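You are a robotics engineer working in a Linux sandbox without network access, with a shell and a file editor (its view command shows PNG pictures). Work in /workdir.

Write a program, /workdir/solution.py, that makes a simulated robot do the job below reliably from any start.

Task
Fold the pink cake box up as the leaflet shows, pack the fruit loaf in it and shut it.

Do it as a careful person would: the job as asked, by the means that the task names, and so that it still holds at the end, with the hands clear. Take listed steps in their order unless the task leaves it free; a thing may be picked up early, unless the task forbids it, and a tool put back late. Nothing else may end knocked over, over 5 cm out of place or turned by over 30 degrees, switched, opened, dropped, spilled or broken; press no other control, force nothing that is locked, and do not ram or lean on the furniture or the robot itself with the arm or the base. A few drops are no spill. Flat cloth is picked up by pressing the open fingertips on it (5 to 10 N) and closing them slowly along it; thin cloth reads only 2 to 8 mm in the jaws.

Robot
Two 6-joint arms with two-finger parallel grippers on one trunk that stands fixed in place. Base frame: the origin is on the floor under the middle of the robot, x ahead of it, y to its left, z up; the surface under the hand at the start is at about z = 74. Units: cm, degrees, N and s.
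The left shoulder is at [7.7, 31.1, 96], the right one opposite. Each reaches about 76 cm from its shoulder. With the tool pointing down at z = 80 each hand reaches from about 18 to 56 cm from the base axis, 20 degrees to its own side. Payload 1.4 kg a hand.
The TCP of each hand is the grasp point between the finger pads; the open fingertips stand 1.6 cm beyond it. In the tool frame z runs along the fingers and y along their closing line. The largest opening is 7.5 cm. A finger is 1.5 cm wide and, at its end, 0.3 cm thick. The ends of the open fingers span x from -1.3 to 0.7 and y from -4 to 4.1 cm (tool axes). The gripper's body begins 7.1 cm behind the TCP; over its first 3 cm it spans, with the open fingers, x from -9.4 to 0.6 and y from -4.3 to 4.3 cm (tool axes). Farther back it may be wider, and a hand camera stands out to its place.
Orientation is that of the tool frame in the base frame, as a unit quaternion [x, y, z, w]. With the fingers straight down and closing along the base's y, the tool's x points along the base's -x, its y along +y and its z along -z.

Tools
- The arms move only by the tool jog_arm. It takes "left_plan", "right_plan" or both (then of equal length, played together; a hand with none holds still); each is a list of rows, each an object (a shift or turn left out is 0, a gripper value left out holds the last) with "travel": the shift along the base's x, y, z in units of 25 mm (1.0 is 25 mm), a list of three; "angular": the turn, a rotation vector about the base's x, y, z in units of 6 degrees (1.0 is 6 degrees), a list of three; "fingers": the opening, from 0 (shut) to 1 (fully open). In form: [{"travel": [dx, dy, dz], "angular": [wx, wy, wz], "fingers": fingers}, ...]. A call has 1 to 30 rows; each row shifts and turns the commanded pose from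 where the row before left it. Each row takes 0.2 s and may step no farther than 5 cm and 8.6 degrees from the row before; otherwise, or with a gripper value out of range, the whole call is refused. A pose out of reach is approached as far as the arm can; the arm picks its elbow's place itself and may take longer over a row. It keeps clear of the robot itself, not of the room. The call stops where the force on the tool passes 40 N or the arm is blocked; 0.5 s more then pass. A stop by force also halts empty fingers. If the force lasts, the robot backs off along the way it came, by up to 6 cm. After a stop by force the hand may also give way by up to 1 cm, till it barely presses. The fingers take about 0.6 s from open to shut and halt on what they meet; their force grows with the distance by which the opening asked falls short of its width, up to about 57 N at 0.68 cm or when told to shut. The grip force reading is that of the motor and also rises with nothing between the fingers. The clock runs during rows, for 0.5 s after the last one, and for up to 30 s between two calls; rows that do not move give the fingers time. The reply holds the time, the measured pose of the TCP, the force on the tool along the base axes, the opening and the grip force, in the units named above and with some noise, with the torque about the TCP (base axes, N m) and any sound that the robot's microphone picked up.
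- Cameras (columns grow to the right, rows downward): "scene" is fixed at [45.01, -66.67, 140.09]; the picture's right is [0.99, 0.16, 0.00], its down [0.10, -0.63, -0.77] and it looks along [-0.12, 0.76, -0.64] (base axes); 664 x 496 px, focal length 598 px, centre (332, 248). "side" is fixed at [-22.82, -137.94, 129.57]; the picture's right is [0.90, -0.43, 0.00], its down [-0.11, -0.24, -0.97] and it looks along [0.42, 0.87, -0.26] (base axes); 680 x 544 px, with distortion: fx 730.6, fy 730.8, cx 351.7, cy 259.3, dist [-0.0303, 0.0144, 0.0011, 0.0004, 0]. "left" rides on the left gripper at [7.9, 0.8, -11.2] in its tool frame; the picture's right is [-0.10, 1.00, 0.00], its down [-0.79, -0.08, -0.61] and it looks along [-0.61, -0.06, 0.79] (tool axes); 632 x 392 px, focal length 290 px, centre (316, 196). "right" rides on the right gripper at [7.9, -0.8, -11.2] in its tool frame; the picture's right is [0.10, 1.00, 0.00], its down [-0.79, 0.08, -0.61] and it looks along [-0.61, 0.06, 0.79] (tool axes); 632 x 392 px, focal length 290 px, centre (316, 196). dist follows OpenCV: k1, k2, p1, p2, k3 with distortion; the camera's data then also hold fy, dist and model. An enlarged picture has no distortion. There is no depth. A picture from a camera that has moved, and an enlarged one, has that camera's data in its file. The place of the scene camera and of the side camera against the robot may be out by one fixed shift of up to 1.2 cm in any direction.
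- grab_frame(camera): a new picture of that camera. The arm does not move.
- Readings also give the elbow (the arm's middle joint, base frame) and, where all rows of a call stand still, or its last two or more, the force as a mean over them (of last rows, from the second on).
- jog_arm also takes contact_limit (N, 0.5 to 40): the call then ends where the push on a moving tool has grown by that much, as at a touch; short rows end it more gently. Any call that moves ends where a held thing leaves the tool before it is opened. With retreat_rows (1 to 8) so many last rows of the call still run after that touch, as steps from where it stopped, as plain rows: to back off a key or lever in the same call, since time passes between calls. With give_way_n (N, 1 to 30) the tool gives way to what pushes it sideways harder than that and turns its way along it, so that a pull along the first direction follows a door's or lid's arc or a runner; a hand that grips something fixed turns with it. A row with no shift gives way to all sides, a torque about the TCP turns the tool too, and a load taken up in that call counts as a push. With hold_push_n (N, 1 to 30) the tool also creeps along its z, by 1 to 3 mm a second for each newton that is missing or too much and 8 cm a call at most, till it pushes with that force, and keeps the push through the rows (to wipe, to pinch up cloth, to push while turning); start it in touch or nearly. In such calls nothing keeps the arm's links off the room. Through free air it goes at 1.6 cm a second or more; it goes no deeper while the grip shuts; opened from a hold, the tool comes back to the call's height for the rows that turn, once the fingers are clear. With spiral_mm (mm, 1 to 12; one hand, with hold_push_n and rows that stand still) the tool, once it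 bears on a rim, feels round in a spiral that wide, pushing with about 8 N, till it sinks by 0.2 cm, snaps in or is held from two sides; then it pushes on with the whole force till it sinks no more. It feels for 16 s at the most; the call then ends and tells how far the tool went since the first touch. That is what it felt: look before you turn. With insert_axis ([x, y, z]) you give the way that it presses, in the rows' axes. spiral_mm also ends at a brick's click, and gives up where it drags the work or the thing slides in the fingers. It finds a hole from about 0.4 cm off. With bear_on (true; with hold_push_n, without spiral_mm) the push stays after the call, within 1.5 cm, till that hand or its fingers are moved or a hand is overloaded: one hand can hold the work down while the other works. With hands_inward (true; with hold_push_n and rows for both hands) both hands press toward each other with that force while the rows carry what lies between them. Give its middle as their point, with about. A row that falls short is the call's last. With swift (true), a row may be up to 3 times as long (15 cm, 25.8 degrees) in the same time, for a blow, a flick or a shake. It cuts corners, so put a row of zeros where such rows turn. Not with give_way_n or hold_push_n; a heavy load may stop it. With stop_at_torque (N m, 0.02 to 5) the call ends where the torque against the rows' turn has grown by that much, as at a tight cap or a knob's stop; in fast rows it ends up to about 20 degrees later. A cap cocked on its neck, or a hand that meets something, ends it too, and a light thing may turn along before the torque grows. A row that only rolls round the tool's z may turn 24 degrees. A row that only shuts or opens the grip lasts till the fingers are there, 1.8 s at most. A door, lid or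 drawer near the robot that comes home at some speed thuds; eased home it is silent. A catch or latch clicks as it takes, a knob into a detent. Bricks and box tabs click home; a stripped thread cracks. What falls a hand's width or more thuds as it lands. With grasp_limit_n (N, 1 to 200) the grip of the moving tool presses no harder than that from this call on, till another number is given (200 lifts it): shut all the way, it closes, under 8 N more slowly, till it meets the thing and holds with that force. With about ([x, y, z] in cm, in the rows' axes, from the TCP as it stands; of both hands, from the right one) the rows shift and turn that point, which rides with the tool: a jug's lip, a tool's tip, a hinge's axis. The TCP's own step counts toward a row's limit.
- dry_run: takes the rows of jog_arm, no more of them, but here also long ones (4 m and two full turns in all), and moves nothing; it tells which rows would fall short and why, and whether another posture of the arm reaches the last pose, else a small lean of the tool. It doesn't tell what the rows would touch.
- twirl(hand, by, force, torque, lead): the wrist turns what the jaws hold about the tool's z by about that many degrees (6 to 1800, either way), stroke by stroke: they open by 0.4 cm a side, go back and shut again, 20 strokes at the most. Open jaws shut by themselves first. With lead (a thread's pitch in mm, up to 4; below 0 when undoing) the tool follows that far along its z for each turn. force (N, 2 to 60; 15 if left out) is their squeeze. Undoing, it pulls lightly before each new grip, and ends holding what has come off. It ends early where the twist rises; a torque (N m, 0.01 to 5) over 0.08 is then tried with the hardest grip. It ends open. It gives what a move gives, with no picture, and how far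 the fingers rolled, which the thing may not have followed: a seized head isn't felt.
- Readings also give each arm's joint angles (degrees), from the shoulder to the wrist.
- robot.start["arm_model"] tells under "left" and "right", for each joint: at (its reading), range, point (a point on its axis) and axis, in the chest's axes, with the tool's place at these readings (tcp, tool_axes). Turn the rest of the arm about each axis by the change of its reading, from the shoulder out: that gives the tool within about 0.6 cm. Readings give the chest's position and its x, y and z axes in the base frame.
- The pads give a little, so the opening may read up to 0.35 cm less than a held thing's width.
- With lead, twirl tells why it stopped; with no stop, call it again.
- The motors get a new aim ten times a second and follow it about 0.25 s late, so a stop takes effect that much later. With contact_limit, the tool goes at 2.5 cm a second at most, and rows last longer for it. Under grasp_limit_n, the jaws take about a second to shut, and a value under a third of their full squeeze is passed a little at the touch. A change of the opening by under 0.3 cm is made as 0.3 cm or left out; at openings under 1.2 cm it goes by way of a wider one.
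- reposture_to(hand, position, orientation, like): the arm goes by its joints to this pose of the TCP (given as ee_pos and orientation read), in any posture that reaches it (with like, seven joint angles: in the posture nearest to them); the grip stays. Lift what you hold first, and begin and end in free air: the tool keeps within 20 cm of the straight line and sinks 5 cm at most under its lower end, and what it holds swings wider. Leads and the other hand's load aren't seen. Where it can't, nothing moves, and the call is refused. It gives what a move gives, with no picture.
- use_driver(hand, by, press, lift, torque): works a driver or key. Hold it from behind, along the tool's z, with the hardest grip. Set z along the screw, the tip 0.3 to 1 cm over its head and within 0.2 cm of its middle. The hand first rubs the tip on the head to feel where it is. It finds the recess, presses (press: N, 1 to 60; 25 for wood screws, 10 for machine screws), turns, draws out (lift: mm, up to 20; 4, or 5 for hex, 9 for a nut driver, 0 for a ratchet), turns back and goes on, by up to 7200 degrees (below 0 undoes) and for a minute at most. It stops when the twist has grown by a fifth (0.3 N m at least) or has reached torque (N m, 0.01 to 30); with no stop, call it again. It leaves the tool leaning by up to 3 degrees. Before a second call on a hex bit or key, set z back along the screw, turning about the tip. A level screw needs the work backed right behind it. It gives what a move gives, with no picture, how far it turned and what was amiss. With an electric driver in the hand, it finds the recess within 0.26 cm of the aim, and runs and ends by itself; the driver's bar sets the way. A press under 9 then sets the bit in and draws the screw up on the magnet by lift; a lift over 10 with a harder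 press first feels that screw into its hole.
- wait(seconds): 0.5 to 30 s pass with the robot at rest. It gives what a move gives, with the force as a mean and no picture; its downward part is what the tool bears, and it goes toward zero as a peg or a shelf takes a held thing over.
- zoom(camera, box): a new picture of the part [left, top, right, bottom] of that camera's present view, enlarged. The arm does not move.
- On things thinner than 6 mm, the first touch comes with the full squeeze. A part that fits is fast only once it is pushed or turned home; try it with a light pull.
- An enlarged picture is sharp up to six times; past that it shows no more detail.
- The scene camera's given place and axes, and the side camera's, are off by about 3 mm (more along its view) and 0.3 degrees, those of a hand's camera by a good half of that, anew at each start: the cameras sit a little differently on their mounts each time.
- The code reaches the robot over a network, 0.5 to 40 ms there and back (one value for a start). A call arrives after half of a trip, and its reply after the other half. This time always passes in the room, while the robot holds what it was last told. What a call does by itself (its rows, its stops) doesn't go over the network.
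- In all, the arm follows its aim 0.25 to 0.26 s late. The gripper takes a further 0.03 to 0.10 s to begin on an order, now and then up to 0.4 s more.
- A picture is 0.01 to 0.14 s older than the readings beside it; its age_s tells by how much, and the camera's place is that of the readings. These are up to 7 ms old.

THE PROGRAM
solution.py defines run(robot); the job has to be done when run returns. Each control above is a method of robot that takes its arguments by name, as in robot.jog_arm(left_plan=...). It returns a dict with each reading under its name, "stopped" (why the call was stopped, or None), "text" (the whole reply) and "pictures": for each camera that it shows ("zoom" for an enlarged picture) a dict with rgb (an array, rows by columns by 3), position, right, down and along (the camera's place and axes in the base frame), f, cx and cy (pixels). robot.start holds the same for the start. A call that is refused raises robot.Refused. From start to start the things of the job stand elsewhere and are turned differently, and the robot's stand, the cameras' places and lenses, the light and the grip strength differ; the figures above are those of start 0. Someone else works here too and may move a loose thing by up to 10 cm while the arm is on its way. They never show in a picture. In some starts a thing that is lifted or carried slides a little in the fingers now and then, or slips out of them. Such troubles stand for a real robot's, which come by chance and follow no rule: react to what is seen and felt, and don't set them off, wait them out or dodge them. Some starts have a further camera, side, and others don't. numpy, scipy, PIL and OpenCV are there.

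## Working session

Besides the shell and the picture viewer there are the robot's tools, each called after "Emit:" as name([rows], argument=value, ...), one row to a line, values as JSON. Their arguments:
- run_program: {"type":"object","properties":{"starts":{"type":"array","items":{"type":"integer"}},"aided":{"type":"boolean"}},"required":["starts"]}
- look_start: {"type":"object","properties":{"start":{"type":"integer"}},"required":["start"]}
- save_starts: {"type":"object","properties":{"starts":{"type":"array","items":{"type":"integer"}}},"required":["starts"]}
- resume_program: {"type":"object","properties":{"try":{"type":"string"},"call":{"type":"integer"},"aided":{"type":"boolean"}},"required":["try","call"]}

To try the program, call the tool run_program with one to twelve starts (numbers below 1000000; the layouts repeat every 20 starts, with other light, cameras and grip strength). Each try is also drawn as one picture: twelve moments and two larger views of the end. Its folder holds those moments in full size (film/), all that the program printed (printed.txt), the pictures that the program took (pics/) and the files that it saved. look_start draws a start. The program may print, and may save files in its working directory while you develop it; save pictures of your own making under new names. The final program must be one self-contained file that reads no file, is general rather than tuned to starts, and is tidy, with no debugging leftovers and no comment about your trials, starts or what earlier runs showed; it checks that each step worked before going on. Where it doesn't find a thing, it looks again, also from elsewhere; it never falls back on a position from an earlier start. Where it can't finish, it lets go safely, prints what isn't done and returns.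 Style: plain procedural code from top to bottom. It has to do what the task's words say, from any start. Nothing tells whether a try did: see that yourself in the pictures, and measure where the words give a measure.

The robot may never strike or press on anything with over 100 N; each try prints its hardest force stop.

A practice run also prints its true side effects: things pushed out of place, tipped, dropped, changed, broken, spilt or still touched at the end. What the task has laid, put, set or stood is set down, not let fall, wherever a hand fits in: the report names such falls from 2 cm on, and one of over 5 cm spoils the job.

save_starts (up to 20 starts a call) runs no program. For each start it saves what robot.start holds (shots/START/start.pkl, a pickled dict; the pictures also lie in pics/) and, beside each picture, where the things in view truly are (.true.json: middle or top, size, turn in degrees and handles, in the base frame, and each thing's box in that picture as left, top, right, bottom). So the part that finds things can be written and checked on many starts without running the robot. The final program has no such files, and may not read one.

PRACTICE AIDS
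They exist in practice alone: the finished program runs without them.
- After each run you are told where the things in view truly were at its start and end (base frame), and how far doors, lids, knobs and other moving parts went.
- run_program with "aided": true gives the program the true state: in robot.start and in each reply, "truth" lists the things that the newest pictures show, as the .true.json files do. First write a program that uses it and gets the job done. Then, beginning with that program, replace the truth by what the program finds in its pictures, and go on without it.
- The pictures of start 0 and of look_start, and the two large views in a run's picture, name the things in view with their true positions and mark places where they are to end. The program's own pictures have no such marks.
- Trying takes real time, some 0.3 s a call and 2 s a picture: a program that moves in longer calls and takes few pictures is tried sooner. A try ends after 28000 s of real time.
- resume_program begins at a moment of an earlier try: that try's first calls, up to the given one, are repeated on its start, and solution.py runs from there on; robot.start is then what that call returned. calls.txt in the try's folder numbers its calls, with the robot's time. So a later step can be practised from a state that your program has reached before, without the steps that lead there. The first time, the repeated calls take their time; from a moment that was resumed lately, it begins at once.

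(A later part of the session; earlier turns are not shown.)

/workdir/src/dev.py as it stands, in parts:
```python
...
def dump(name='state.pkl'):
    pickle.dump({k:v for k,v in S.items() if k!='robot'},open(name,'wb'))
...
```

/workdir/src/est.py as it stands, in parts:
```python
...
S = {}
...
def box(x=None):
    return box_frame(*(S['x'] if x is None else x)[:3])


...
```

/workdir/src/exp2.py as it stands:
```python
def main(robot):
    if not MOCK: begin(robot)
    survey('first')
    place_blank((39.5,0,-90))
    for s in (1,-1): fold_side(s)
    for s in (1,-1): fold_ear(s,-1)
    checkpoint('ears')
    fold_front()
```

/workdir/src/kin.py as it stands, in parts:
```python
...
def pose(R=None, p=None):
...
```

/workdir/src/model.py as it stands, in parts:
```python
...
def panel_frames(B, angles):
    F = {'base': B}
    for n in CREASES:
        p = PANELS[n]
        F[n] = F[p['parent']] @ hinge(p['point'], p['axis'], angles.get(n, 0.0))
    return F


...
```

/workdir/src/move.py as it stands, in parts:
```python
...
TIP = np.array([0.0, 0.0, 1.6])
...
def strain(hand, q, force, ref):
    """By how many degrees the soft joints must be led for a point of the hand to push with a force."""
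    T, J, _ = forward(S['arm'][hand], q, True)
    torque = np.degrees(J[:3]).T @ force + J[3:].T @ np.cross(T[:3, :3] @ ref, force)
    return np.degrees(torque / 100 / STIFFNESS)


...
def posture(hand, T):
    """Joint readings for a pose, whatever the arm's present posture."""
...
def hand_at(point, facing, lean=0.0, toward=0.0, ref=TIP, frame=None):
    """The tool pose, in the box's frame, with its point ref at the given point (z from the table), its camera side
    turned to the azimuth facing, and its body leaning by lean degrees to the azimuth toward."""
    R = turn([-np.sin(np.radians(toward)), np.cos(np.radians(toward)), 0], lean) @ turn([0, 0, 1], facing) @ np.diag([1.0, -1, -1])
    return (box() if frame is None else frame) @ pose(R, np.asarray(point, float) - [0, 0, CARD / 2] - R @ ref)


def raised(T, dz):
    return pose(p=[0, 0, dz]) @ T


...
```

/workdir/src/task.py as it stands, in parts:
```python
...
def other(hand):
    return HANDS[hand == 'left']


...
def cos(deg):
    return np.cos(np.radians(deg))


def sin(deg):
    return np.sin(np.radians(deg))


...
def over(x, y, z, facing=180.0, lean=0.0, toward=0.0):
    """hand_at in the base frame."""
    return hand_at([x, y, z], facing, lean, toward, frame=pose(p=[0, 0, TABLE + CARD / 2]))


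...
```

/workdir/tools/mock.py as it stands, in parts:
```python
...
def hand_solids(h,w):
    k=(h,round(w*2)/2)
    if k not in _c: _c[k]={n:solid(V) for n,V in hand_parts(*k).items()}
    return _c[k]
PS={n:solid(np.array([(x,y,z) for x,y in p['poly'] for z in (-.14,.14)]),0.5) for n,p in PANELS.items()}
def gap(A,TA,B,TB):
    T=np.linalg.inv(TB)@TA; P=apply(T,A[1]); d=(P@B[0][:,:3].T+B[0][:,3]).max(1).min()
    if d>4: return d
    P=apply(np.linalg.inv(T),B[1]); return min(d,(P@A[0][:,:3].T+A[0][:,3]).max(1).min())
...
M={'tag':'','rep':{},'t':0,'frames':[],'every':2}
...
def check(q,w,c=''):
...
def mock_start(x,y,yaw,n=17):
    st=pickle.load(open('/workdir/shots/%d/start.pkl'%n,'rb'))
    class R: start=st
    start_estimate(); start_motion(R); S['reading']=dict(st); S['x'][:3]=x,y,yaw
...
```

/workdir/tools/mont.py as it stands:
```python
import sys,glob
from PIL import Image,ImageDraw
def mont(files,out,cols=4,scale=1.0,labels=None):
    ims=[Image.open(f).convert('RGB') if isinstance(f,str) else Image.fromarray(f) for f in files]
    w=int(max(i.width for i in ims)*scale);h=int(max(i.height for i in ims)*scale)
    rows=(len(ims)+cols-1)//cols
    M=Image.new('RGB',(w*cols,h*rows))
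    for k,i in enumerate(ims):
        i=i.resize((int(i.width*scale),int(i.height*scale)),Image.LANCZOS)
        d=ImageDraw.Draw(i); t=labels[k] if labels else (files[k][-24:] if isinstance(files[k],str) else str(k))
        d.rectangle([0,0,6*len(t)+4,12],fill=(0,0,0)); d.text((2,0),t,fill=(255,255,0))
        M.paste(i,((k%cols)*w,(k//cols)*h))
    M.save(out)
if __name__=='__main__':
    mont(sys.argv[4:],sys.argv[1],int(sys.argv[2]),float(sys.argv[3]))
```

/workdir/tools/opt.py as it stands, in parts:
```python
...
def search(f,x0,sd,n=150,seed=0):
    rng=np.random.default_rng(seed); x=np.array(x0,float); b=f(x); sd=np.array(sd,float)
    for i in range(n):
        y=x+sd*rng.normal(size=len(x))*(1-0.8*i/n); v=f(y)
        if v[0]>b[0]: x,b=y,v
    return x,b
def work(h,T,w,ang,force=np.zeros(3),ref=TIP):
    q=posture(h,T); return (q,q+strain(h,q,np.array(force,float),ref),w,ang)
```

```bash
cd /workdir; cat tools/mock.py tools/m.py tools/opt.py tools/base.py tools/gap.py mk.sh show.sh; ls runs | tail -8
```

```text
# offline kinematic stand-in: exec after tools/base.py and task files
from scipy.spatial import ConvexHull
def boxpts(x,y,z): return np.array([(a,b,c) for a in x for b in y for c in z],float)
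def hand_parts(h,w):
    P={}
    for s in (1,-1):
        lev=lambda z,x0,t: boxpts([x0,0.6],[s*w/2,s*(w/2+t)],[z])
        P['f%+d'%s]=np.vstack([lev(1.6,-0.85,0.3),lev(-2.4,-5.6,1.5)])
        P['u%+d'%s]=np.vstack([lev(-2.4,-5.6,1.5),lev(-3.7,-9.4,2.0),lev(-6.3,-9.4,2.3)])
    P['rail']=boxpts([-9.4,0.8],[-4.4,4.4],[-8.6,-6.3])
    a=np.arange(8)*np.pi/4
    P['cyl']=np.array([(-4.4+3.1*np.cos(t),3.1*np.sin(t),z) for t in a for z in (-8.6,-17)])
    P['plug']=boxpts([-9.6,-6],[-1.5,1.5],[-12,-8.6])
    y=0.8 if h=='left' else -0.8
    P['boom']=boxpts([-1.5,8],[min(0,y)-0.5,max(0,y)+0.5],[-13,-12]); P['cam']=boxpts([7.2,10.4],[y-1.3,y+1.3],[-14,-10.7])
    return P
def solid(V,step=0.7):
    H=ConvexHull(V); E={tuple(sorted((s[i],s[j]))) for s in H.simplices for i,j in((0,1),(1,2),(0,2))}
    pts=np.vstack([np.linspace(V[i],V[j],int(np.linalg.norm(V[i]-V[j])/step)+2) for i,j in E])
    return np.unique(H.equations.round(5),axis=0),pts
_c={}
def hand_solids(h,w):
    k=(h,round(w*2)/2)
    if k not in _c: _c[k]={n:solid(V) for n,V in hand_parts(*k).items()}
    return _c[k]
PS={n:solid(np.array([(x,y,z) for x,y in p['poly'] for z in (-.14,.14)]),0.5) for n,p in PANELS.items()}
def gap(A,TA,B,TB):
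    T=np.linalg.inv(TB)@TA; P=apply(T,A[1]); d=(P@B[0][:,:3].T+B[0][:,3]).max(1).min()
    if d>4: return d
    P=apply(np.linalg.inv(T),B[1]); return min(d,(P@A[0][:,:3].T+A[0][:,3]).max(1).min())
def caps(h,q):
    T,_,p=forward(S['arm'][h],q,True); wr=apply(T,[-4.4,0,-17])
    return {'upper':(p[1],p[2],4.0),'fore':(p[2],p[3],4.0),'wrist':(p[3],p[4],3.8),'neck':(p[4],wr,3.5)}
M={'tag':'','rep':{},'t':0,'frames':[],'every':2}
def note(k,v,what):
    r=M['rep'].setdefault(M['tag'],{})
    if k not in r or v<r[k][0]: r[k]=(v,what)
def check(q,w,c=''):
    T={h:forward(S['arm'][h],q[h]) for h in HANDS}; H={h:hand_solids(h,w[h]) for h in HANDS}
    W={h:np.vstack([apply(T[h],s[1]) for s in H[h].values()]) for h in HANDS}
    C={h:{n:(np.linspace(a,b,12),r) for n,(a,b,r) in caps(h,q[h]).items()} for h in HANDS}
    if np.linalg.norm(T['left'][:3,3]-T['right'][:3,3])<34:
        note(c+'hands',*min((gap(a,T['left'],b,T['right']),m+'/'+n) for m,a in H['left'].items() for n,b in H['right'].items()))
    for h,o in (HANDS,HANDS[::-1]):
        for n,(P,r) in C[h].items():
            note(c+'arms',np.linalg.norm(P[:,None]-W[o][None,::3],axis=2).min()-r,h[0]+n+'/hand')
            for m,(Q,r2) in C[o].items(): note(c+'arms',np.linalg.norm(P[:,None]-Q[None],axis=2).min()-r-r2,h[0]+n+'/'+m)
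        A=np.vstack([W[h]]+[P-[r,0,0] for n,(P,r) in C[h].items() if n in('wrist','neck')])
        note(c+'ped',np.maximum(A[:,0]-16,np.maximum(A[:,2]-88,82-A[:,2])).min(),h[0])
        if not c: note('table',*min((apply(T[h],s[1])[:,2].min()-74,h[0]+n) for n,s in H[h].items() if n[0]!='f'))
def mock_follow(goals,widths=None,strains=None,free=False,rest=1,**o):
    n=len(next(iter(goals.values()))); widths=widths or {}
    for i in range(n):
        for h in goals:
            q=S['goal'][h]=np.array(goals[h][i]); c=q+(strains[h][i] if strains else 0); rg=S['arm'][h]['range']
            room=np.minimum(c-rg[:,0],rg[:,1]-c); note('limit',room.min(),h[0]+'j%d'%(room.argmin()+1))
            if h in widths: S['width'][h]=widths[h][i]
            S['command'][h]=c
        if i%M['every']==0 or i==n-1:
            check(S['goal'],S['width'])
            if any(np.abs(S['command'][h]-S['goal'][h]).max()>1 for h in HANDS): check(S['command'],S['width'],'C')
    M['t']+=0.2*(n+rest)+0.5
    for h in goals: set_reading(h)
def set_reading(h):
    T=forward(S['arm'][h],S['goal'][h]); r=S['reading']
    r[h+'_ee_pos']=T[:3,3]; r[h+'_orientation']=Rot.from_matrix(T[:3,:3]).as_quat(); r[h+'_width']=S['width'][h]
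    j=np.zeros(7); j[JOINTS]=S['goal'][h]; r[h+'_joint angles']=j
def touching(margin=0.3):
    out=[]
    for h in HANDS:
        T=forward(S['arm'][h],S['goal'][h])
        for n,F in frames().items():
            d,m=min((gap(a,T,PS[n],F),m) for m,a in hand_solids(h,S['width'][h]).items())
            if d<margin: out.append('%s%s/%s %.1f'%(h[0],m,n,d))
    return out
def picture(name,views=((25,-60),(10,0),(89,-90)),size=420,span=44):
    ims=[]
    for el,az in views:
        e=turn([0,0,1],az)@turn([0,1,0],-el); R=box()[:3,:3]@e; c=box()[:3,3]+[0,0,8]
        pr=lambda P:np.int32(np.c_[(P-c)@R[:,1],-(P-c)@R[:,2]]*size/span+size/2)
        im=np.full((size,size,3),255,np.uint8); items=[]
        for n,F in frames().items():
            P=apply(F,np.c_[PANELS[n]['poly'],np.zeros(len(PANELS[n]['poly']))]); items.append((P,(200,170,255)))
        for h,col in zip(HANDS,((200,140,100),(110,180,110))):
            T=forward(S['arm'][h],S['goal'][h]); items+=[(apply(T,V),col) for V in hand_parts(h,S['width'][h]).values()]
            for a,b,r in caps(h,S['goal'][h]).values(): cv2.line(im,*map(tuple,pr(np.array([a,b]))),(225,225,225),int(2*r*size/span))
        for P,col in sorted(items,key=lambda i:(i[0]@R[:,0]).mean()):
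            u=cv2.convexHull(pr(P)); o=im.copy(); cv2.fillPoly(o,[u],col); im=cv2.addWeighted(o,.7,im,.3,0); cv2.polylines(im,[u],True,(40,40,40))
        ims.append(im)
    im=np.hstack(ims); cv2.putText(im,name,(5,15),0,.5,(0,0,0)); M['frames'].append(im); cv2.imwrite('/workdir/v/m.png',np.vstack(M['frames']))
def mock_start(x,y,yaw,n=17):
    st=pickle.load(open('/workdir/shots/%d/start.pkl'%n,'rb'))
    class R: start=st
    start_estimate(); start_motion(R); S['reading']=dict(st); S['x'][:3]=x,y,yaw
def mock_grip(rest=3,**w):
    for h in HANDS:
        if h in w: S['width'][h]=w[h]; set_reading(h)
def mock_say(tag,*a,**k):
    r=M['rep'].pop(M['tag'],{})
    lim={'Chands':3.5,'Carms':3.5,'Cped':2.5,'hands':2.5,'arms':3,'ped':3,'table':1,'limit':6}
    print('%-12s t%.0f'%(tag,M['t']),' '.join('%s %.1f %s;'%(k,*v) for k,v in r.items() if v[0]<lim[k]),'|',', '.join(touching()))
    if tag in M.get('draw',()): picture(tag)
follow=mock_follow; grip=mock_grip; say=mock_say
def wait(s): M['t']+=s
def settle(*a,**k): pass
def look(*a,**k): return []
def snap(*a,**k): pass
def checkpoint(*a): pass
def sync(*a,**k): pass
MOCK=True
def keep(*a,**k): pass
exec(open('/workdir/tools/base.py').read())
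import os
exec(open('/workdir/src/task.py').read()); exec(open('/workdir/tools/mock.py').read()); exec(open('/workdir/src/exp2.py').read())
M['draw']=os.environ.get('D','').split(',')
mock_start(*[float(a) for a in sys.argv[1:4]] or (37,0,-90))
main(None)
exec(open('/workdir/tools/base.py').read())
exec(open('/workdir/src/task.py').read()); exec(open('/workdir/tools/mock.py').read())
def holder_score(h,T,force,work,skip=('base',),w=0):
    """work: list of (q_true,q_cmd,width,angles) of the other hand"""
    q=posture(h,T)
    if q is None: return -9,'reach'
    c=q+strain(h,q,force,TIP); rg=S['arm'][h]['range']; o=other(h)
    out=[((np.minimum(c-rg[:,0],rg[:,1]-c)-[0,0,6,0,0,0]).min()/2.5,'limit')]
    up=posture(h,raised(T,8))
    if up is None: return -8,'reach up'
    out.append((up[2]/12,'elbow'))
    M['tag']='o'; M['rep'].pop('o',None)
    for qt,qc,wo,ang in work:
        check({h:q,o:qt},{h:w,o:wo}); check({h:c,o:qc},{h:w,o:wo},'C')
        for n,F in panel_frames(box(),ang).items():
            if n not in skip: out.append((3*min(gap(a,T,PS[n],F) for m,a in hand_solids(h,w).items()),n))
    out+=[(v[0],k+v[1]) for k,v in M['rep']['o'].items() if k!='table']
    return min(out)
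def search(f,x0,sd,n=150,seed=0):
    rng=np.random.default_rng(seed); x=np.array(x0,float); b=f(x); sd=np.array(sd,float)
    for i in range(n):
        y=x+sd*rng.normal(size=len(x))*(1-0.8*i/n); v=f(y)
        if v[0]>b[0]: x,b=y,v
    return x,b
def work(h,T,w,ang,force=np.zeros(3),ref=TIP):
    q=posture(h,T); return (q,q+strain(h,q,np.array(force,float),ref),w,ang)
import sys,pickle,json,glob,time
for f in ('src/kin.py','src/model.py','src/see.py','src/est.py','src/move.py','src/dev.py','tools/dbg.py'): exec(open('/workdir/'+f).read())
sys.path.insert(0,'/workdir/tools');from mont import mont
exec(open('/workdir/tools/base.py').read())
exec(open('/workdir/tools/mock.py').read())
mock_start(37.4,1.9,-100)
L=pickle.load(open(sys.argv[1]+'/moves.pkl','rb'))
c=dict(S['command'])
for i,l in enumerate(L):
    c[l['h']]=l['cmds'][-1]
    M['tag']=i; check(c,{'left':float(sys.argv[2]),'right':float(sys.argv[3])})
    r=M['rep'][i]
    if r.get('hands',[9])[0]<4 or r['arms'][0]<4: print(i,l['h'],r.get('hands'),r['arms'],(forward(S['arm'][l['h']],c[l['h']])[:3,3]-forward(S['arm'][l['h']],l['q'])[:3,3]))
#!/bin/bash
cd /workdir; cat src/kin.py src/model.py src/see.py src/est.py src/move.py src/dev.py tools/dbg.py "$@" > solution.py; python3 -m py_compile solution.py
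#!/bin/bash
# show.sh [cols] [scale] [glob]
cd /workdir; d=$(ls -d runs/* | tail -1); echo $d; cat $d/log.txt | cut -c1-${W:-220}; ls $d/${3:-s*}.jpg >/dev/null 2>&1 && python3 tools/mont.py v/a.png ${1:-4} ${2:-0.7} $d/${3:-s*}.jpg
027_start17
028_start10
028_start14
028_start3
029_start17
030_start9
031_start9
032_start17
```

```bash
cd /workdir; cat runs/032_start17/log.txt | cut -c1-400; python3 - <<'E'
import pickle,collections,re
arm,D=pickle.load(open('runs/032_start17/dry.pkl','rb'))
c=collections.Counter(re.sub(r'[\d.]+ cm','X cm',d[4])[:260] for d in D)
for k,v in c.most_common(14): print(v,k)
print(arm['left'])
E
```

```text
2 left hand would fall short: row 2, 3 (row 2: M; short by 1.2 cm and 0.0 degrees; another posture of the arm reaches the last pose)
right hand would fall short: row 3 (row 3: M; short by 4.1 cm and 0.0 degrees; another posture of the arm reaches the last pose)
5 left hand would fall short: row 4, 5 (row 4: M; short by 1.1 cm and 0.0 degrees; another posture of the arm reaches the last pose)
right hand would fall short: row 4, 5 (row 4: M; short by 2.0 cm and 0.0 degrees; another posture of the arm reaches the last pose)
10 left hand would fall short: row 7, 8 (row 7: M; short by 1.1 cm and 0.0 degrees; another posture of the arm reaches the last pose)
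right hand would fall short: row 6, 7 (row 6: M; short by 1.0 cm and 0.0 degrees; another posture of the arm reaches the last pose)
14 every row is in reach
8 right hand would fall short: row 3 (row 3: the arm would meet the other arm; short by 11.3 cm and 0.0 degrees; another posture of the arm reaches the last pose)
6 right hand would fall short: row 3 (row 3: the arm would meet the other arm; short by 11.0 cm and 0.0 degrees; another posture of the arm reaches the last pose)
4 right hand would fall short: row 3 (row 3: the arm would meet the other arm; short by 10.8 cm and 0.0 degrees; another posture of the arm reaches the last pose)
2 right hand would fall short: row 3 (row 3: the arm would meet the other arm; short by 10.4 cm and 0.0 degrees; another posture of the arm reaches the last pose)
0 right hand would fall short: row 3 (row 3: the arm would meet the other arm; short by 10.2 cm and 0.0 degrees; another posture of the arm reaches the last pose)
96.9083366394043
192 right hand would fall short: row 3 (row 3: the arm would meet the other arm; short by X cm and 0.0 degrees; another posture of the arm reaches the last pose)
187 left hand would fall short: row 3 (row 3: the arm would meet the other arm; short by X cm and 0.0 degrees; another posture of the arm reaches the last pose)
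60 every row is in reach
3 left hand would fall short: row 1, 2, 3 (row 1: the arm would meet the robot's body; short by X cm and 3.0 degrees; another posture of the arm reaches the last pose)
2 right hand would fall short: row 3 (row 3: the arm would meet the other arm; short by X cm and 0.0 degrees; no clear posture reaches the last pose from here; it does with the tool turned by [1.0, -15.0, 1.0] degrees about the base axes)
2 left hand would fall short: row 3 (row 3: the arm would meet the other arm; short by X cm and 0.0 degrees; another posture of the arm reaches the last pose)
right hand would fall short: row 2, 3 (row 2: the arm would meet the other arm; short by X cm and 6.0 d
1 left hand would fall short: row 3 (row 3: the arm would meet the other arm; short by X cm and 0.0 degrees; no clear posture reaches the last pose from here; it does with the tool turned by [-11.0, 9.0, -2.0] degrees about the base axes)
right hand would fall s
1 right hand would fall short: row 1, 2, 3 (row 1: joint 6 at its end (1 is at the shoulder); short by X cm and 3.0 degrees; another posture of the arm reaches the last pose)
1 left hand would fall short: row 1, 2, 3 (row 1: the arm would meet the robot's body; short by X cm and 17.0 degrees; no clear posture reaches the last pose from here; it does with the tool turned by [-8.0, 29.0, 1.0] degrees about the base axes)
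1 left hand would fall short: row 2, 3 (row 2: the arm would meet the other arm; short by X cm and 6.0 degrees; another posture of the arm reaches the last pose)
right hand would fall short: row 3 (row 3: the arm would meet the other arm; short by X cm and 0.0 d
1 left hand would fall short: row 1, 2, 3 (row 1: the arm would meet the robot's body; short by X cm and 9.0 degrees; no clear posture reaches the last pose from here; it does with the tool turned by [13.0, 27.0, 4.0] degrees about the base axes)
1 left hand would fall short: row 3 (row 3: the arm would meet the other arm; short by X cm and 0.0 degrees; another posture of the arm reaches the last pose)
right hand would fall short: row 2, 3 (row 2: joint 6 at its end (1 is at the shoulder); short by X cm 
1 right hand would fall short: row 1, 2, 3 (row 1: the arm would meet the robot's body; short by X cm and 2.0 degrees; another posture of the arm reaches the last pose)
1 left hand would fall short: row 1, 2, 3 (row 1: the arm would meet the robot's body; short by X cm and 9.0 degrees; no clear posture reaches the last pose from here; it does with the tool turned by [1.0, 15.0, -3.0] degrees about the base axes)
{'at': array([-27.64,  23.93,  81.36,  73.43,  91.15, -26.94]), 'range': array([[-148.,  173.],
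       [ -88.,  118.],
       [   2.,  175.],
       [ -88.,   88.],
       [   2.,  178.],
       [-118.,  118.]]), 'point': array([[  5.99,  30.  ,  91.93],
       [  7.76,  30.93,  96.02],
       [ 17.25,  35.89, 120.15],
       [ 39.59,  47.59, 119.48],
       [ 43.23,  49.5 , 112.17],
       [ 39.77,  47.77, 108.55]]), 'axis': array([[ 0.        ,  0.        , -1.        ],
       [-0.46389489,  0.88589025,  0.        ],
       [-0.46389489,  0.88589025,  0.        ],
       [-0.46389489,  0.88589025,  0.        ],
       [ 0.88566802,  0.46378325,  0.02229919],
       [-0.0104005 , -0.02820136,  0.99954815]]), 'tool': array([[-9.99867521e-01, -1.24994950e-02,  1.04261113e-02,
         3.55100000e+01],
       [-1.22010134e-02,  9.99527365e-01,  2.82166926e-02,
         4.80800000e+01],
       [-1.07738779e-02,  2.80857454e-02, -9.99547455e-01,
         9.54100000e+01],
       [ 0.00000000e+00,  0.00000000e+00,  0.00000000e+00,
         1.00000000e+00]])}
```

```bash
cd /workdir; cat > tools/selfc.py <<'E'
exec(open('/workdir/tools/base.py').read())
exec(open('/workdir/src/task.py').read()); exec(open('/workdir/tools/mock.py').read())
import re
mock_start(37.4,1.9,-100)
arm,D=pickle.load(open('/workdir/runs/032_start17/dry.pkl','rb')); S['arm']=arm
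B=[];FREE=[]
for m,T0,far,T1,txt in D:
    o=other(m); s=1 if m=='left' else -1
    g=re.fullmatch(m+r' hand would fall short: row 3 \(row 3: the arm would meet the other arm; short by ([\d.]+) cm and 0.0 degrees;[^\n]*\)',txt.strip())
    if g:
        T=pose(p=[0,s*float(g[1]),0])@T1; q={m:posture(m,T),o:posture(o,T0)}
        if q[m] is not None: B.append((q,float(g[1]),m))
    elif txt.startswith('every'):
        FREE.append({m:posture(m,T1),o:posture(o,T0)})
print(len(B),len(FREE))
pickle.dump((B,FREE),open('/workdir/tools/bound.pkl','wb'))
R=[]
for i,(q,x,m) in enumerate(B):
    M['tag']=i; check(q,{'left':0,'right':0}); r=M['rep'][i]
    R.append((r.get('hands',(20,'')),r['arms'],x))
import collections
G=collections.defaultdict(list)
for h,a,x in R:
    k=min(h,a); G[re.sub('^[lr](?=upper|fore|wrist|neck)','',k[1])].append(k[0])
for k,v in sorted(G.items(),key=lambda kv:-len(kv[1])): print(k,len(v),np.percentile(v,[0,10,50,90,100]))
E
python3 tools/selfc.py
```

```text
395 60Traceback (most recent call last):
  File "/workdir/tools/selfc.py", line 19, in <module>
    M['tag']=i; check(q,{'left':0,'right':0}); r=M['rep'][i]
                ~~~~~^^^^^^^^^^^^^^^^^^^^^^^^
  File "<string>", line 39, in check
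  File "<string>", line 57, in forward
TypeError: unsupported operand type(s) for -: 'NoneType' and 'float'
```

```bash
cd /workdir; sed -i 's/if q\[m\] is not None: B.append/if q[m] is not None and q[o] is not None: B.append/' tools/selfc.py; python3 tools/selfc.py
```

```text
392 60
wrist/hand 92 [-1.87 -0.86  1.08  2.23  2.49]
rail/rail 89 [-1.14 -1.07  0.73  2.18  2.69]
wrist/wrist 52 [0.49 1.14 2.2  3.21 3.42]
rail/u+1 17 [-1.15 -1.1  -0.2   1.43  2.03]
u+1/rail 13 [-1.1  -0.65  0.8   2.29  2.47]
u-1/rail 11 [-1.13 -0.8   0.06  1.23  1.32]
rail/u-1 10 [-0.98 -0.91  0.72  1.6   2.1 ]
cam/rail 10 [-1.14 -1.06  0.75  1.81  2.56]
rail/plug 9 [-1.34 -0.99  1.38  2.3   2.31]
cam/cyl 9 [-2.65 -2.57 -1.94 -1.14 -0.69]
cam/cam 7 [-1.16 -0.03  1.21  1.55  1.71]
rail/cam 7 [-1.08 -1.05 -0.51  0.65  1.22]
plug/rail 6 [-1.21 -1.2  -0.45  0.84  1.18]
wrist/fore 6 [0.24 0.64 1.47 3.35 3.48]
cyl/cam 6 [-2.66 -2.6  -1.92 -1.28 -1.08]
boom/cam 5 [-1.29 -1.28 -1.23  0.54  1.2 ]
neck/hand 4 [-0.55 -0.51 -0.34 -0.25 -0.24]
cyl/rail 4 [0.83 0.92 1.62 2.32 2.41]
u+1/cam 4 [-1.19 -0.9   0.45  1.45  1.6 ]
cam/boom 4 [-1.2  -1.15 -0.84  0.76  1.35]
fore/fore 2 [-0.02  0.21  1.09  1.97  2.19]
rail/boom 2 [0.16 0.29 0.84 1.39 1.53]
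fore/wrist 2 [1.49 1.62 2.15 2.67 2.8 ]
neck/wrist 1 [1.41 1.41 1.41 1.41 1.41]
u+1/cyl 1 [0.3 0.3 0.3 0.3 0.3]
cyl/f-1 1 [3.15 3.15 3.15 3.15 3.15]
boom/f-1 1 [-0.6 -0.6 -0.6 -0.6 -0.6]
u-1/cyl 1 [-1.57 -1.57 -1.57 -1.57 -1.57]
cam/u+1 1 [-1.14 -1.14 -1.14 -1.14 -1.14]
plug/u-1 1 [-0.4 -0.4 -0.4 -0.4 -0.4]
rail/f+1 1 [3.05 3.05 3.05 3.05 3.05]
cam/plug 1 [-1.46 -1.46 -1.46 -1.46 -1.46]
boom/cyl 1 [-1.6 -1.6 -1.6 -1.6 -1.6]
u+1/f+1 1 [-0.88 -0.88 -0.88 -0.88 -0.88]
boom/boom 1 [-0.47 -0.47 -0.47 -0.47 -0.47]
plug/u+1 1 [-1.42 -1.42 -1.42 -1.42 -1.42]
u-1/boom 1 [0.51 0.51 0.51 0.51 0.51]
wrist/neck 1 [2.87 2.87 2.87 2.87 2.87]
fore/hand 1 [0.16 0.16 0.16 0.16 0.16]
plug/cam 1 [0.05 0.05 0.05 0.05 0.05]
u+1/plug 1 [0.53 0.53 0.53 0.53 0.53]
boom/u+1 1 [-0.99 -0.99 -0.99 -0.99 -0.99]
f-1/u-1 1 [-0.86 -0.86 -0.86 -0.86 -0.86]
u-1/cam 1 [-1.09 -1.09 -1.09 -1.09 -1.09]
```

```bash
cd /workdir; cat > tools/selfc2.py <<'E'
exec(open('/workdir/tools/base.py').read())
exec(open('/workdir/src/task.py').read()); exec(open('/workdir/tools/mock.py').read())
mock_start(37.4,1.9,-100)
arm,D=pickle.load(open('/workdir/runs/032_start17/dry.pkl','rb')); S['arm']=arm
for y,sep in ((8,15.3),(4,14.8),(0,14.2)):
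    q={'left':posture('left',over(36,y,2)),'right':posture('right',over(36,y-sep,2))}
    M['tag']=y; check(q,{'left':0,'right':0}); print(M['rep'][y],q)
B,FREE=pickle.load(open('/workdir/tools/bound.pkl','rb'))
print(np.sort([b[1] for b in B])[::4])
for i,q in enumerate(FREE[:30]):
    if q['left'] is None or q['right'] is None: continue
    M['tag']=100+i; check(q,{'left':0,'right':0}); r=M['rep'][100+i]; print(np.round(r.get('hands',[9])[0],1),np.round(r['arms'][0],1),end=' | ')
E
python3 tools/selfc2.py
```

```text
{'hands': (np.float64(6.500001772786364), 'rail/rail'), 'arms': (np.float64(3.4052737125748855), 'lwrist/wrist'), 'ped': (np.float64(9.599997608028406), 'l'), 'table': (np.float64(5.9999995681244656), 'lu+1')} {'left': array([32.59, 42.35, 94.85, 42.8 , 89.99, 32.59]), 'right': array([33.41, 43.07, 93.52, 43.4 , 90.  , 33.41])}
{'hands': (np.float64(6.000645940340158), 'rail/rail'), 'arms': (np.float64(2.907198126634057), 'lwrist/wrist'), 'ped': (np.float64(9.599407191861353), 'l'), 'table': (np.float64(5.999904284465856), 'lu+1')} {'left': array([37.07, 46.69, 86.77, 46.54, 89.99, 37.08]), 'right': array([29.16, 39.78, 99.57, 40.65, 90.  , 29.15])}
{'hands': (np.float64(5.400397788838811), 'rail/rail'), 'arms': (np.float64(2.3835201409407514), 'lwrist/wrist'), 'ped': (np.float64(9.599654315394922), 'l'), 'table': (np.float64(5.9999340492116175), 'ru+1')} {'left': array([41.08, 51.93, 76.84, 51.22, 89.99, 41.08]), 'right': array([ 24.66,  37.1 , 104.42,  38.47,  90.  ,  24.66])}
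[ 0.3  1.   1.4  1.7  2.1  2.4  2.4  2.7  2.9  3.1  3.7  3.8  3.9  4.1  4.8  5.   5.3  5.5  5.6  5.7  5.9  6.   6.3  6.4  6.5  6.8  6.9  7.2  7.5  7.6  7.7  8.1  8.2  8.5  8.8  8.9  9.   9.2  9.4
  9.5  9.8 10.  10.2 10.5 10.7 10.9 11.1 11.2 11.5 11.7 11.9 12.  12.1 12.5 12.6 12.6 12.8 13.1 13.3 13.4 13.5 13.7 13.8 14.  14.  14.2 14.5 14.7 14.8 15.  15.2 15.6 16.  16.3 16.5 16.8 16.9 17.
 17.2 17.3 17.5 17.8 18.1 18.4 18.7 19.  19.2 19.3 19.6 20.  20.1 20.6 21.1 21.5 21.7 22.3 22.8 23. ]
-0.6 1.7 | -0.6 2.7 | 0.9 6.0 | 2.0 -1.8 | 0.1 4.7 | -1.2 1.0 | -0.5 3.8 | -0.2 0.4 | 6.8 11.2 | 4.1 10.2 | 1.9 2.9 | 4.2 7.0 | -0.6 3.1 | -1.1 4.9 | -1.1 1.7 | -1.3 0.8 | -0.8 -0.1 | -1.1 3.0 | 2.0 8.2 | -1.2 -0.1 | -0.5 1.9 | -1.1 0.2 | -1.1 5.2 | -0.7 4.1 | 1.9 2.6 | 3.4 8.5 | 0.9 4.6 | -0.3 1.5 | 1.8 6.7 | -0.9 6.6 | 
```

```bash
cd /workdir; sed -i "s/lim={'Chands':3.5,'Carms':3.5,/lim={'Chands':4,'Carms':5,/; s/'hands':2.5,'arms':3,/'hands':3.5,'arms':5,/" tools/mock.py; D=up,upright,top45,top90,inner40 python3 tools/m.py 39.5 0 -90 | cut -c1-220; cat runs/029_start17/log.txt | tail -22 | cut -c1-260
```

```text
down         t14  | lf+1/base -0.1
in           t16 Chands 4.0 rail/f+1; | lf+1/base -0.1, rf-1/sideR -0.0
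up           t20 Chands 3.5 rail/f+1; Carms 4.2 lwrist/hand; | lf+1/base -0.1
off          t21  | lf+1/base -0.1
over         t27  | lf+1/base -0.1, rf+1/sideR -0.3
sideR        t53  | 
down         t65  | rf-1/base -0.1
in           t66  | lf+1/sideL -0.0, rf-1/base -0.1
up           t70 Carms 4.2 rwrist/hand; | rf-1/base -0.1
off          t72  | rf-1/base -0.1
over         t78  | lf+1/sideL -0.3, rf-1/base -0.1
sideL        t103  | 
above 36     t113  | 
round        t118  | lf+1/back -0.1
gripped      t120  | lf+1/back -0.1, rf-1/fearR -0.1
turned       t125 hands 3.1 rail/u+1; | lf+1/back -0.1, rf-1/sideR 0.0, rf+1/fearR -0.1
fearR        t139 hands 3.3 rail/u+1; | 
above 36     t149 hands 2.7 rail/rail; | 
round        t155  | rf-1/back -0.1, ru-1/bearR 0.2
gripped      t156  | lf+1/fearL -0.1, rf-1/back -0.1, ru-1/bearR 0.2
turned       t161 hands 3.2 u-1/rail; | lf+1/sideL 0.0, lf-1/fearL -0.1, rf-1/back -0.1, ru-1/bearR 0.2
fearL        t175 hands 3.3 u+1/rail; | 
above        t184 hands 2.7 rail/rail; ped 2.8 r; | 
down         t190 ped 2.8 r; | lf+1/base -0.1
in           t191 ped 3.0 r; Chands 3.9 cam/u-1; Carms 4.6 rwrist/fore; | lf+1/base -0.1, rf+1/inner -0.0
up           t197 Chands 3.9 cam/u-1; Carms 3.3 lfore/hand; | lf+1/base -0.1
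off          t198 Carms 3.7 lfore/wrist; | lf+1/base -0.1
upright      t201 arms 4.8 rwrist/fore; Carms 3.1 lfore/hand; | lf+1/base -0.1
top10        t202 Carms 2.8 lfore/hand; | lf+1/base -0.1, rf+1/inner -0.1
top25        t203 Carms 3.0 lfore/hand; | lf+1/base -0.1, rf+1/inner -0.1
top45        t204 Carms 3.3 lfore/hand; | lf+1/base -0.1, rf+1/inner -0.1
top65        t206 Carms 3.8 lfore/hand; | lf+1/base -0.1, rf+1/inner -0.1
top90        t207 hands 2.5 rail/u-1; Carms 4.4 lfore/hand; | lf+1/base -0.1, rf+1/inner -0.1
open         t215 hands 2.1 rail/rail; Chands 3.0 rail/u-1; | rf-1/inner 0.3
inner5       t216  | rf-1/inner -0.0
inner20      t217  | rf-1/inner -0.0
inner40      t219  | rf-1/inner -0.0
inner60      t220  | rf-1/inner -0.1
inner75      t221  | rf-1/inner 0.0
inner90      t221  | rf+1/front 0.0, rf-1/top 0.1, rf-1/inner -0.0, rf+1/fearR 0.2
squeezed     t221  | rf+1/front -0.4, rf-1/top -0.4, rf-1/inner -0.5, rf+1/fearR -0.3
front        t223  | 
  est front: box [0.02 0.3  0.  ] 
down t219 bearL -2 bearR -5 fearL 89 fearR 89 sideL 85 sideR 85 | box [39.7, 0.1, 74.1] -90.0 tilt 0 | r tip [  4.24 -14.52   0.44] off [-0.36  0.21  0.05] rot 0.3 F [ 0.1 -1.3 10.2] w 4.99
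in t220 bearL -2 bearR -5 fearL 89 fearR 88 sideL 85 sideR 85 | box [39.7, 0.1, 74.1] -90.0 tilt 0 | r tip [  4.03 -13.56   0.51] off [-0.57  0.52  0.12] rot 1.6 F [  0.6 -15.6   7.5] w 5.12
le "solution.py", line 952, in fold_front
    lift_edge(hand, crease(), 11.4, 90, 5, lean=9, upto=36)
    ~~~~~~~~~^^^^^^^^^^^^^^^^^^^^^^^^^^^^^^^^^^^^^^^^^^^^^^
  File "solution.py", line 812, in lift_edge
    move({hand: path}, 1.5, push={hand: forces}, ref=ref)
    ~~~~^^^^^^^^^^^^^^^^^^^^^^^^^^^^^^^^^^^^^^^^^^^^^^^^^
  File "solution.py", line 584, in move
    follow(goals, widths, strains, **options)
    ~~~~~~^^^^^^^^^^^^^^^^^^^^^^^^^^^^^^^^^^^
  File "solution.py", line 553, in follow
    send(commands, widths, **options)
    ~~~~^^^^^^^^^^^^^^^^^^^^^^^^^^^^^
  File "solution.py", line 709, in send
    _send(commands,widths,**o)
    ~~~~~^^^^^^^^^^^^^^^^^^^^^
  File "solution.py", line 532, in send
    raise Failed(trouble)
<run_path>.Failed: right hand out of reach, approached as far as the arm can: row 1 (row 1: the arm would meet the other arm; short by 1.8 cm and 1.0 degrees)
```

View /workdir/v/m.png

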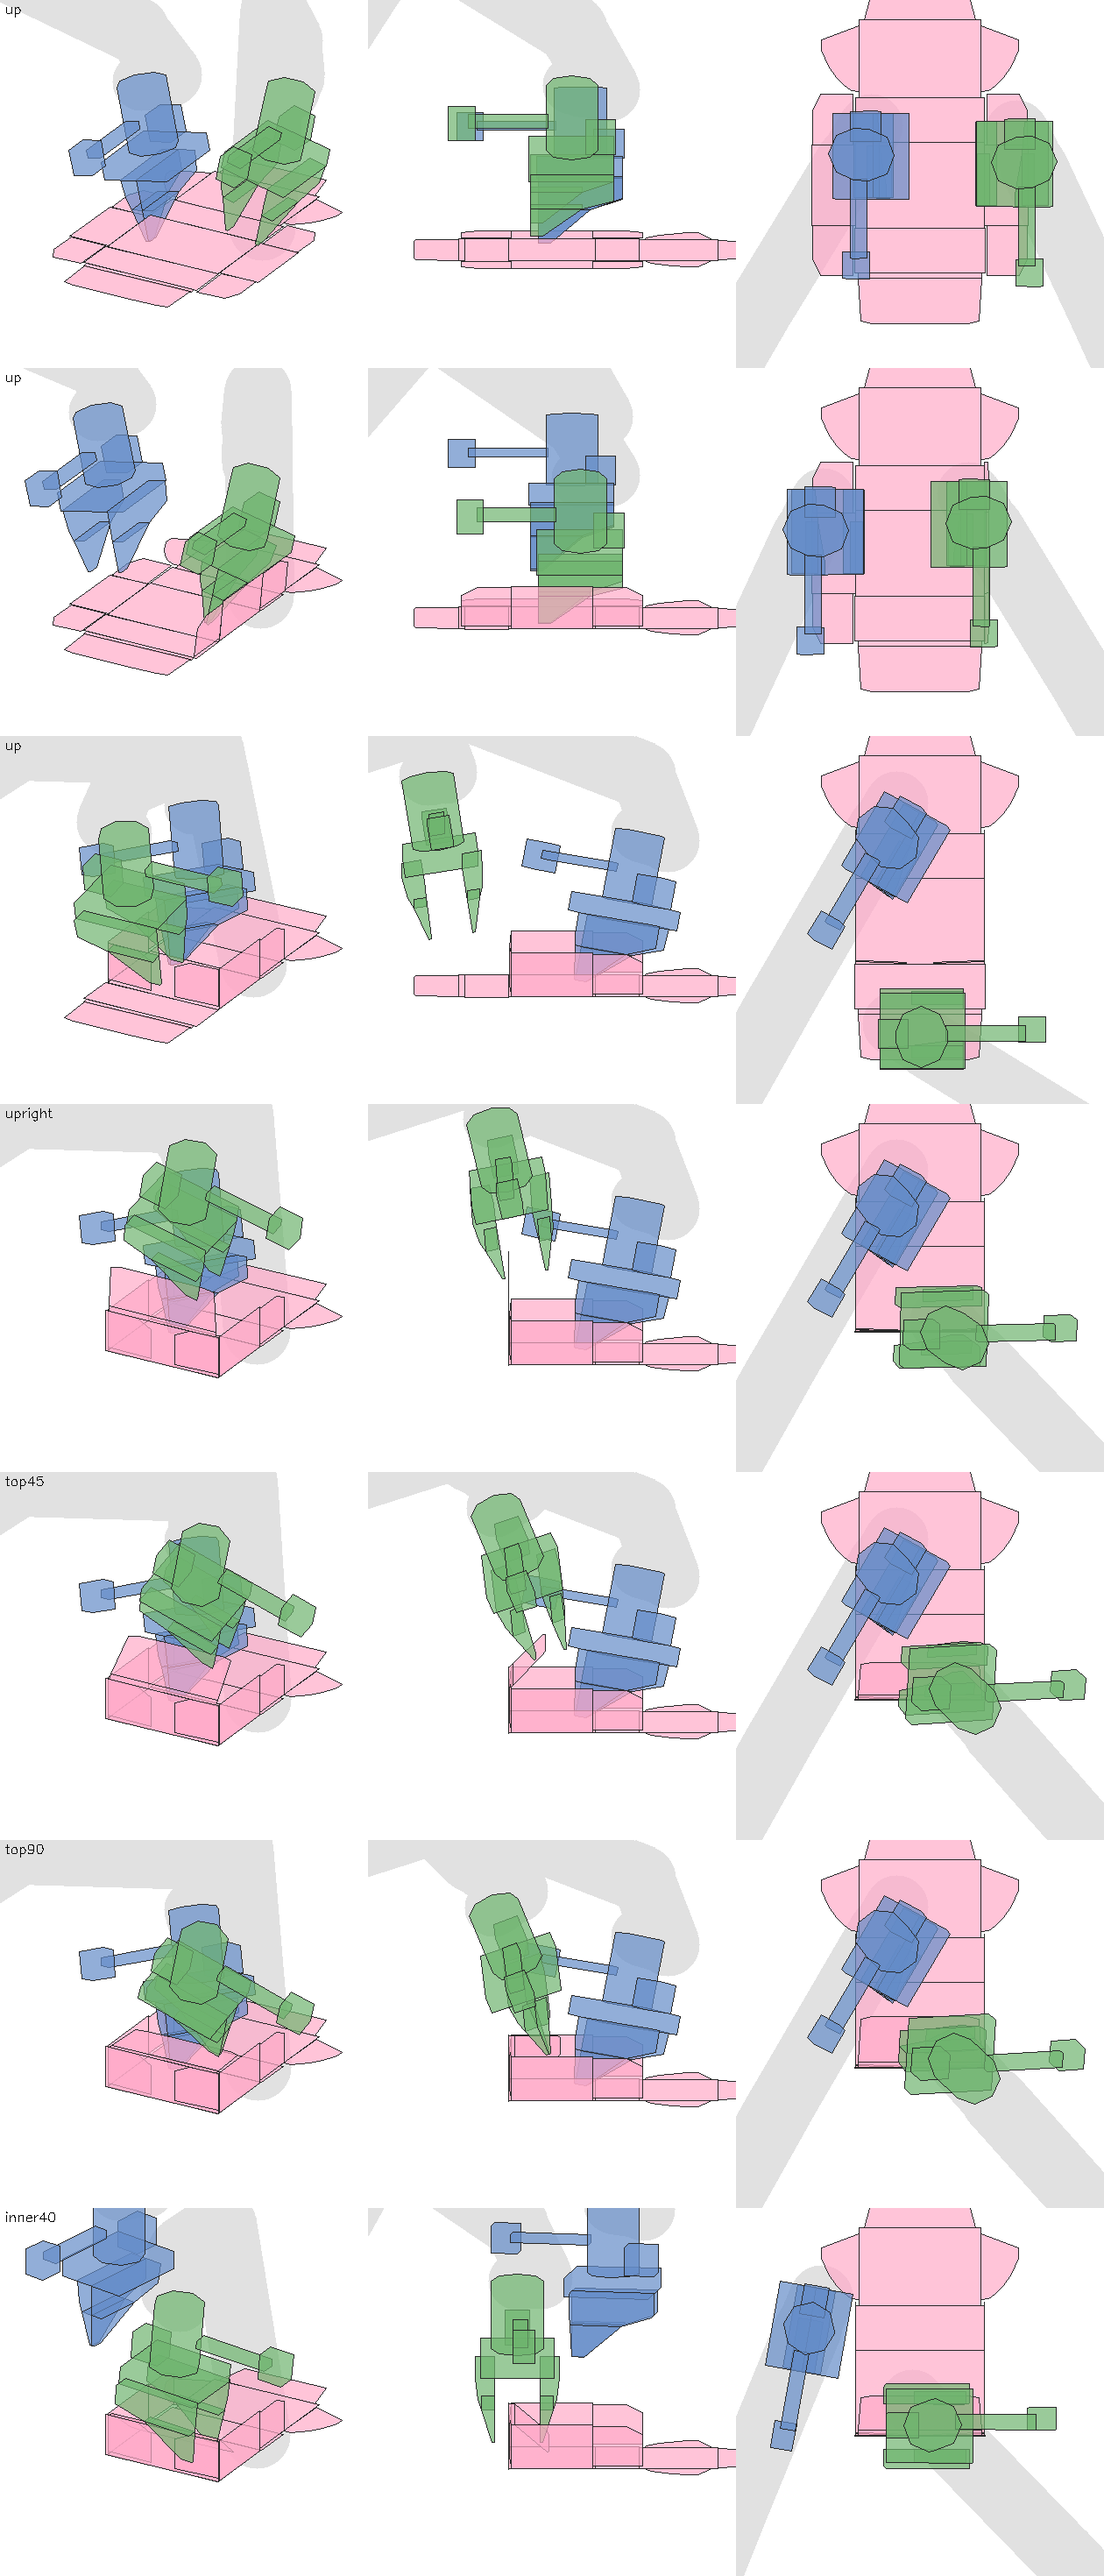

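```bash
cd /workdir; cat > /tmp/o1.py <<'E'
exec(open('/workdir/tools/opt.py').read())
def hs(h,T,force,work,skip=('base',)):
    q=posture(h,T)
    if q is None: return -9,'reach'
    c=q+strain(h,q,force,TIP); rg=S['arm'][h]['range']; o=other(h)
    out=[((np.minimum(c-rg[:,0],rg[:,1]-c)-[0,0,6,0,0,0]).min()/1.5,'limit')]
    up=posture(h,raised(T,8))
    if up is None: return -8,'reach up'
    M['tag']='o'; M['rep'].pop('o',None)
    for qt,qc,wo,ang in work:
        check({h:c,o:qc},{h:0,o:wo},'C')
    for n,F in panel_frames(box(),work[0][3]).items():
        if n not in skip: out.append((5*min(gap(a,T,PS[n],F) for m,a in hand_solids(h,0).items()),n))
    out+=[(v[0]-(1.5 if 'arms' in k else 0),k+v[1]) for k,v in M['rep']['o'].items() if k!='table' and 'ped' not in k]
    return min(out)
ang=dict(sideR=85,sideL=85,fearR=88,fearL=88)
for by in (0,-4):
  for X,pitch in ((4.6,0),(5.3,12)):
    mock_start(39.5,by,-90); R=box()[:3,:3]
    def at(y, z, finger, lean, pitch): return hand_at([X, y, z], 0, np.hypot(lean, pitch), np.degrees(np.arctan2(-lean, pitch)), TIP + [0, finger / 2, 0])
    W=[]
    for a in (0,20,36):
        W.append(work('right',at(-5.15-11.4*cos(a),11.4*sin(a),5,9,pitch),5,ang,R@[0,14*cos(a)+3*sin(a),-14*sin(a)+3*cos(a)],TIP+[0,2.5,0]))
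    for Y in (-1.5,1.5):
        f=lambda p: hs('left',hand_at([p[0],Y,.25],*p[1:]),R@[0,0,-22],W)
        x,b=search(f,[-3.5,250,16,160],[.7,15,5,20],70)
        print(by,X,pitch,Y,x,b)
E
time python3 /tmp/o1.py
```

```text
0 4.6 0 -1.5 [ -3.47 251.09  19.74 153.68] (np.float64(1.9776272816319436), 'Carmslfore/wrist')
0 4.6 0 1.5 [ -2.87 259.34  21.18 165.26] (np.float64(3.2064649689205815), 'bearL')
0 5.3 12 -1.5 [ -3.37 264.4   16.13 159.34] (np.float64(2.8012195492645837), 'Carmslfore/hand')
0 5.3 12 1.5 [ -3.61 258.78  13.67 159.54] (np.float64(3.7842739805307968), 'Carmslfore/hand')
-4 4.6 0 -1.5 [ -4.25 262.67  16.12 137.88] (np.float64(1.6972528442772594), 'bearL')
-4 4.6 0 1.5 [ -3.02 260.69  18.83 156.85] (np.float64(2.812840947648372), 'Carmslfore/hand')
-4 5.3 12 -1.5 [ -3.82 265.08  15.78 154.73] (np.float64(2.7321984969601765), 'Carmslfore/hand')
-4 5.3 12 1.5 [ -3.5  260.55  15.49 154.4 ] (np.float64(3.8154464868505347), 'Carmslfore/hand')
real	0m14.545s
user	0m14.627s
sys	0m0.061s
```

```bash
cd /workdir; python3 - <<'E'
import json,glob,numpy as np
for n in range(20):
    T={}
    for f in glob.glob('shots/%d/pics/*.true.json'%n):
        d=json.load(open(f)); d=d['things'] if isinstance(d,dict) and 'things' in d else d
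        for t in d: T[t['name']]=t
    o=[]
    for k,t in T.items():
        if not k.startswith('pink cake box'):
            o.append('%s %s %s %s'%(k,t.get('centre',t.get('top'))[:2],t.get('size'),t.get('yaw')))
    print(n,' | '.join(o)[:330])
E
```

```text
0 fruit loaf [41.9, -23.2] [11.0, 5.1, 3.0] -143.0 | cake box leaflet [71.5, 38.3] [42.0, 19.3, 26.5] -76.0
1 fruit loaf [30.1, -7.5] [11.0, 5.1, 3.0] -37.0
2 fruit loaf [34.4, -3.3] [11.0, 5.1, 3.0] -133.0
3 fruit loaf [32.7, -8.4] [11.0, 5.1, 3.0] 124.0
4 fruit loaf [47.2, -13.1] [11.0, 5.1, 3.0] -115.0
5 fruit loaf [52.4, -9.3] [11.0, 5.1, 3.0] -76.0
6 fruit loaf [38.8, -6.1] [11.0, 5.1, 3.0] -116.0
7 fruit loaf [43.1, -11.9] [11.0, 5.1, 3.0] 178.0
8 fruit loaf [30.1, -27.4] [11.0, 5.1, 3.0] 171.0
9 fruit loaf [41.7, -29.3] [11.0, 5.1, 3.0] -64.0
10 fruit loaf [39.1, -9.3] [11.0, 5.1, 3.0] -171.0
11 fruit loaf [37.1, -12.5] [11.0, 5.1, 3.0] -129.0
12 fruit loaf [35.7, -21.8] [11.0, 5.1, 3.0] -139.0
13 fruit loaf [42.0, -4.2] [11.0, 5.1, 3.0] -97.0
14 fruit loaf [31.9, -8.1] [11.0, 5.1, 3.0] 22.0
15 fruit loaf [34.6, -16.1] [11.0, 5.1, 3.0] -110.0
16 fruit loaf [34.6, -8.3] [11.0, 5.1, 3.0] -3.0
17 fruit loaf [40.1, -21.6] [11.0, 5.1, 3.0] -105.0 | cake box leaflet [65.9, 44.6] [42.0, 19.3, 26.5] -92.0
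18 fruit loaf [41.2, -5.2] [11.0, 5.1, 3.0] 126.0
19 fruit loaf [34.6, -2.6] [11.0, 5.1, 3.0] 161.0
```

```bash
cd /workdir; ls shots/1/pics; python3 tools/mont.py v/a.png 5 0.55 $(for n in $(seq 0 19); do ls shots/$n/pics/*scene.png; done)
```

```text
000_left.json
000_left.png
000_left.true.json
000_right.json
000_right.png
000_right.true.json
000_scene.json
000_scene.png
000_scene.true.json
000_side.json
000_side.png
000_side.true.json
```

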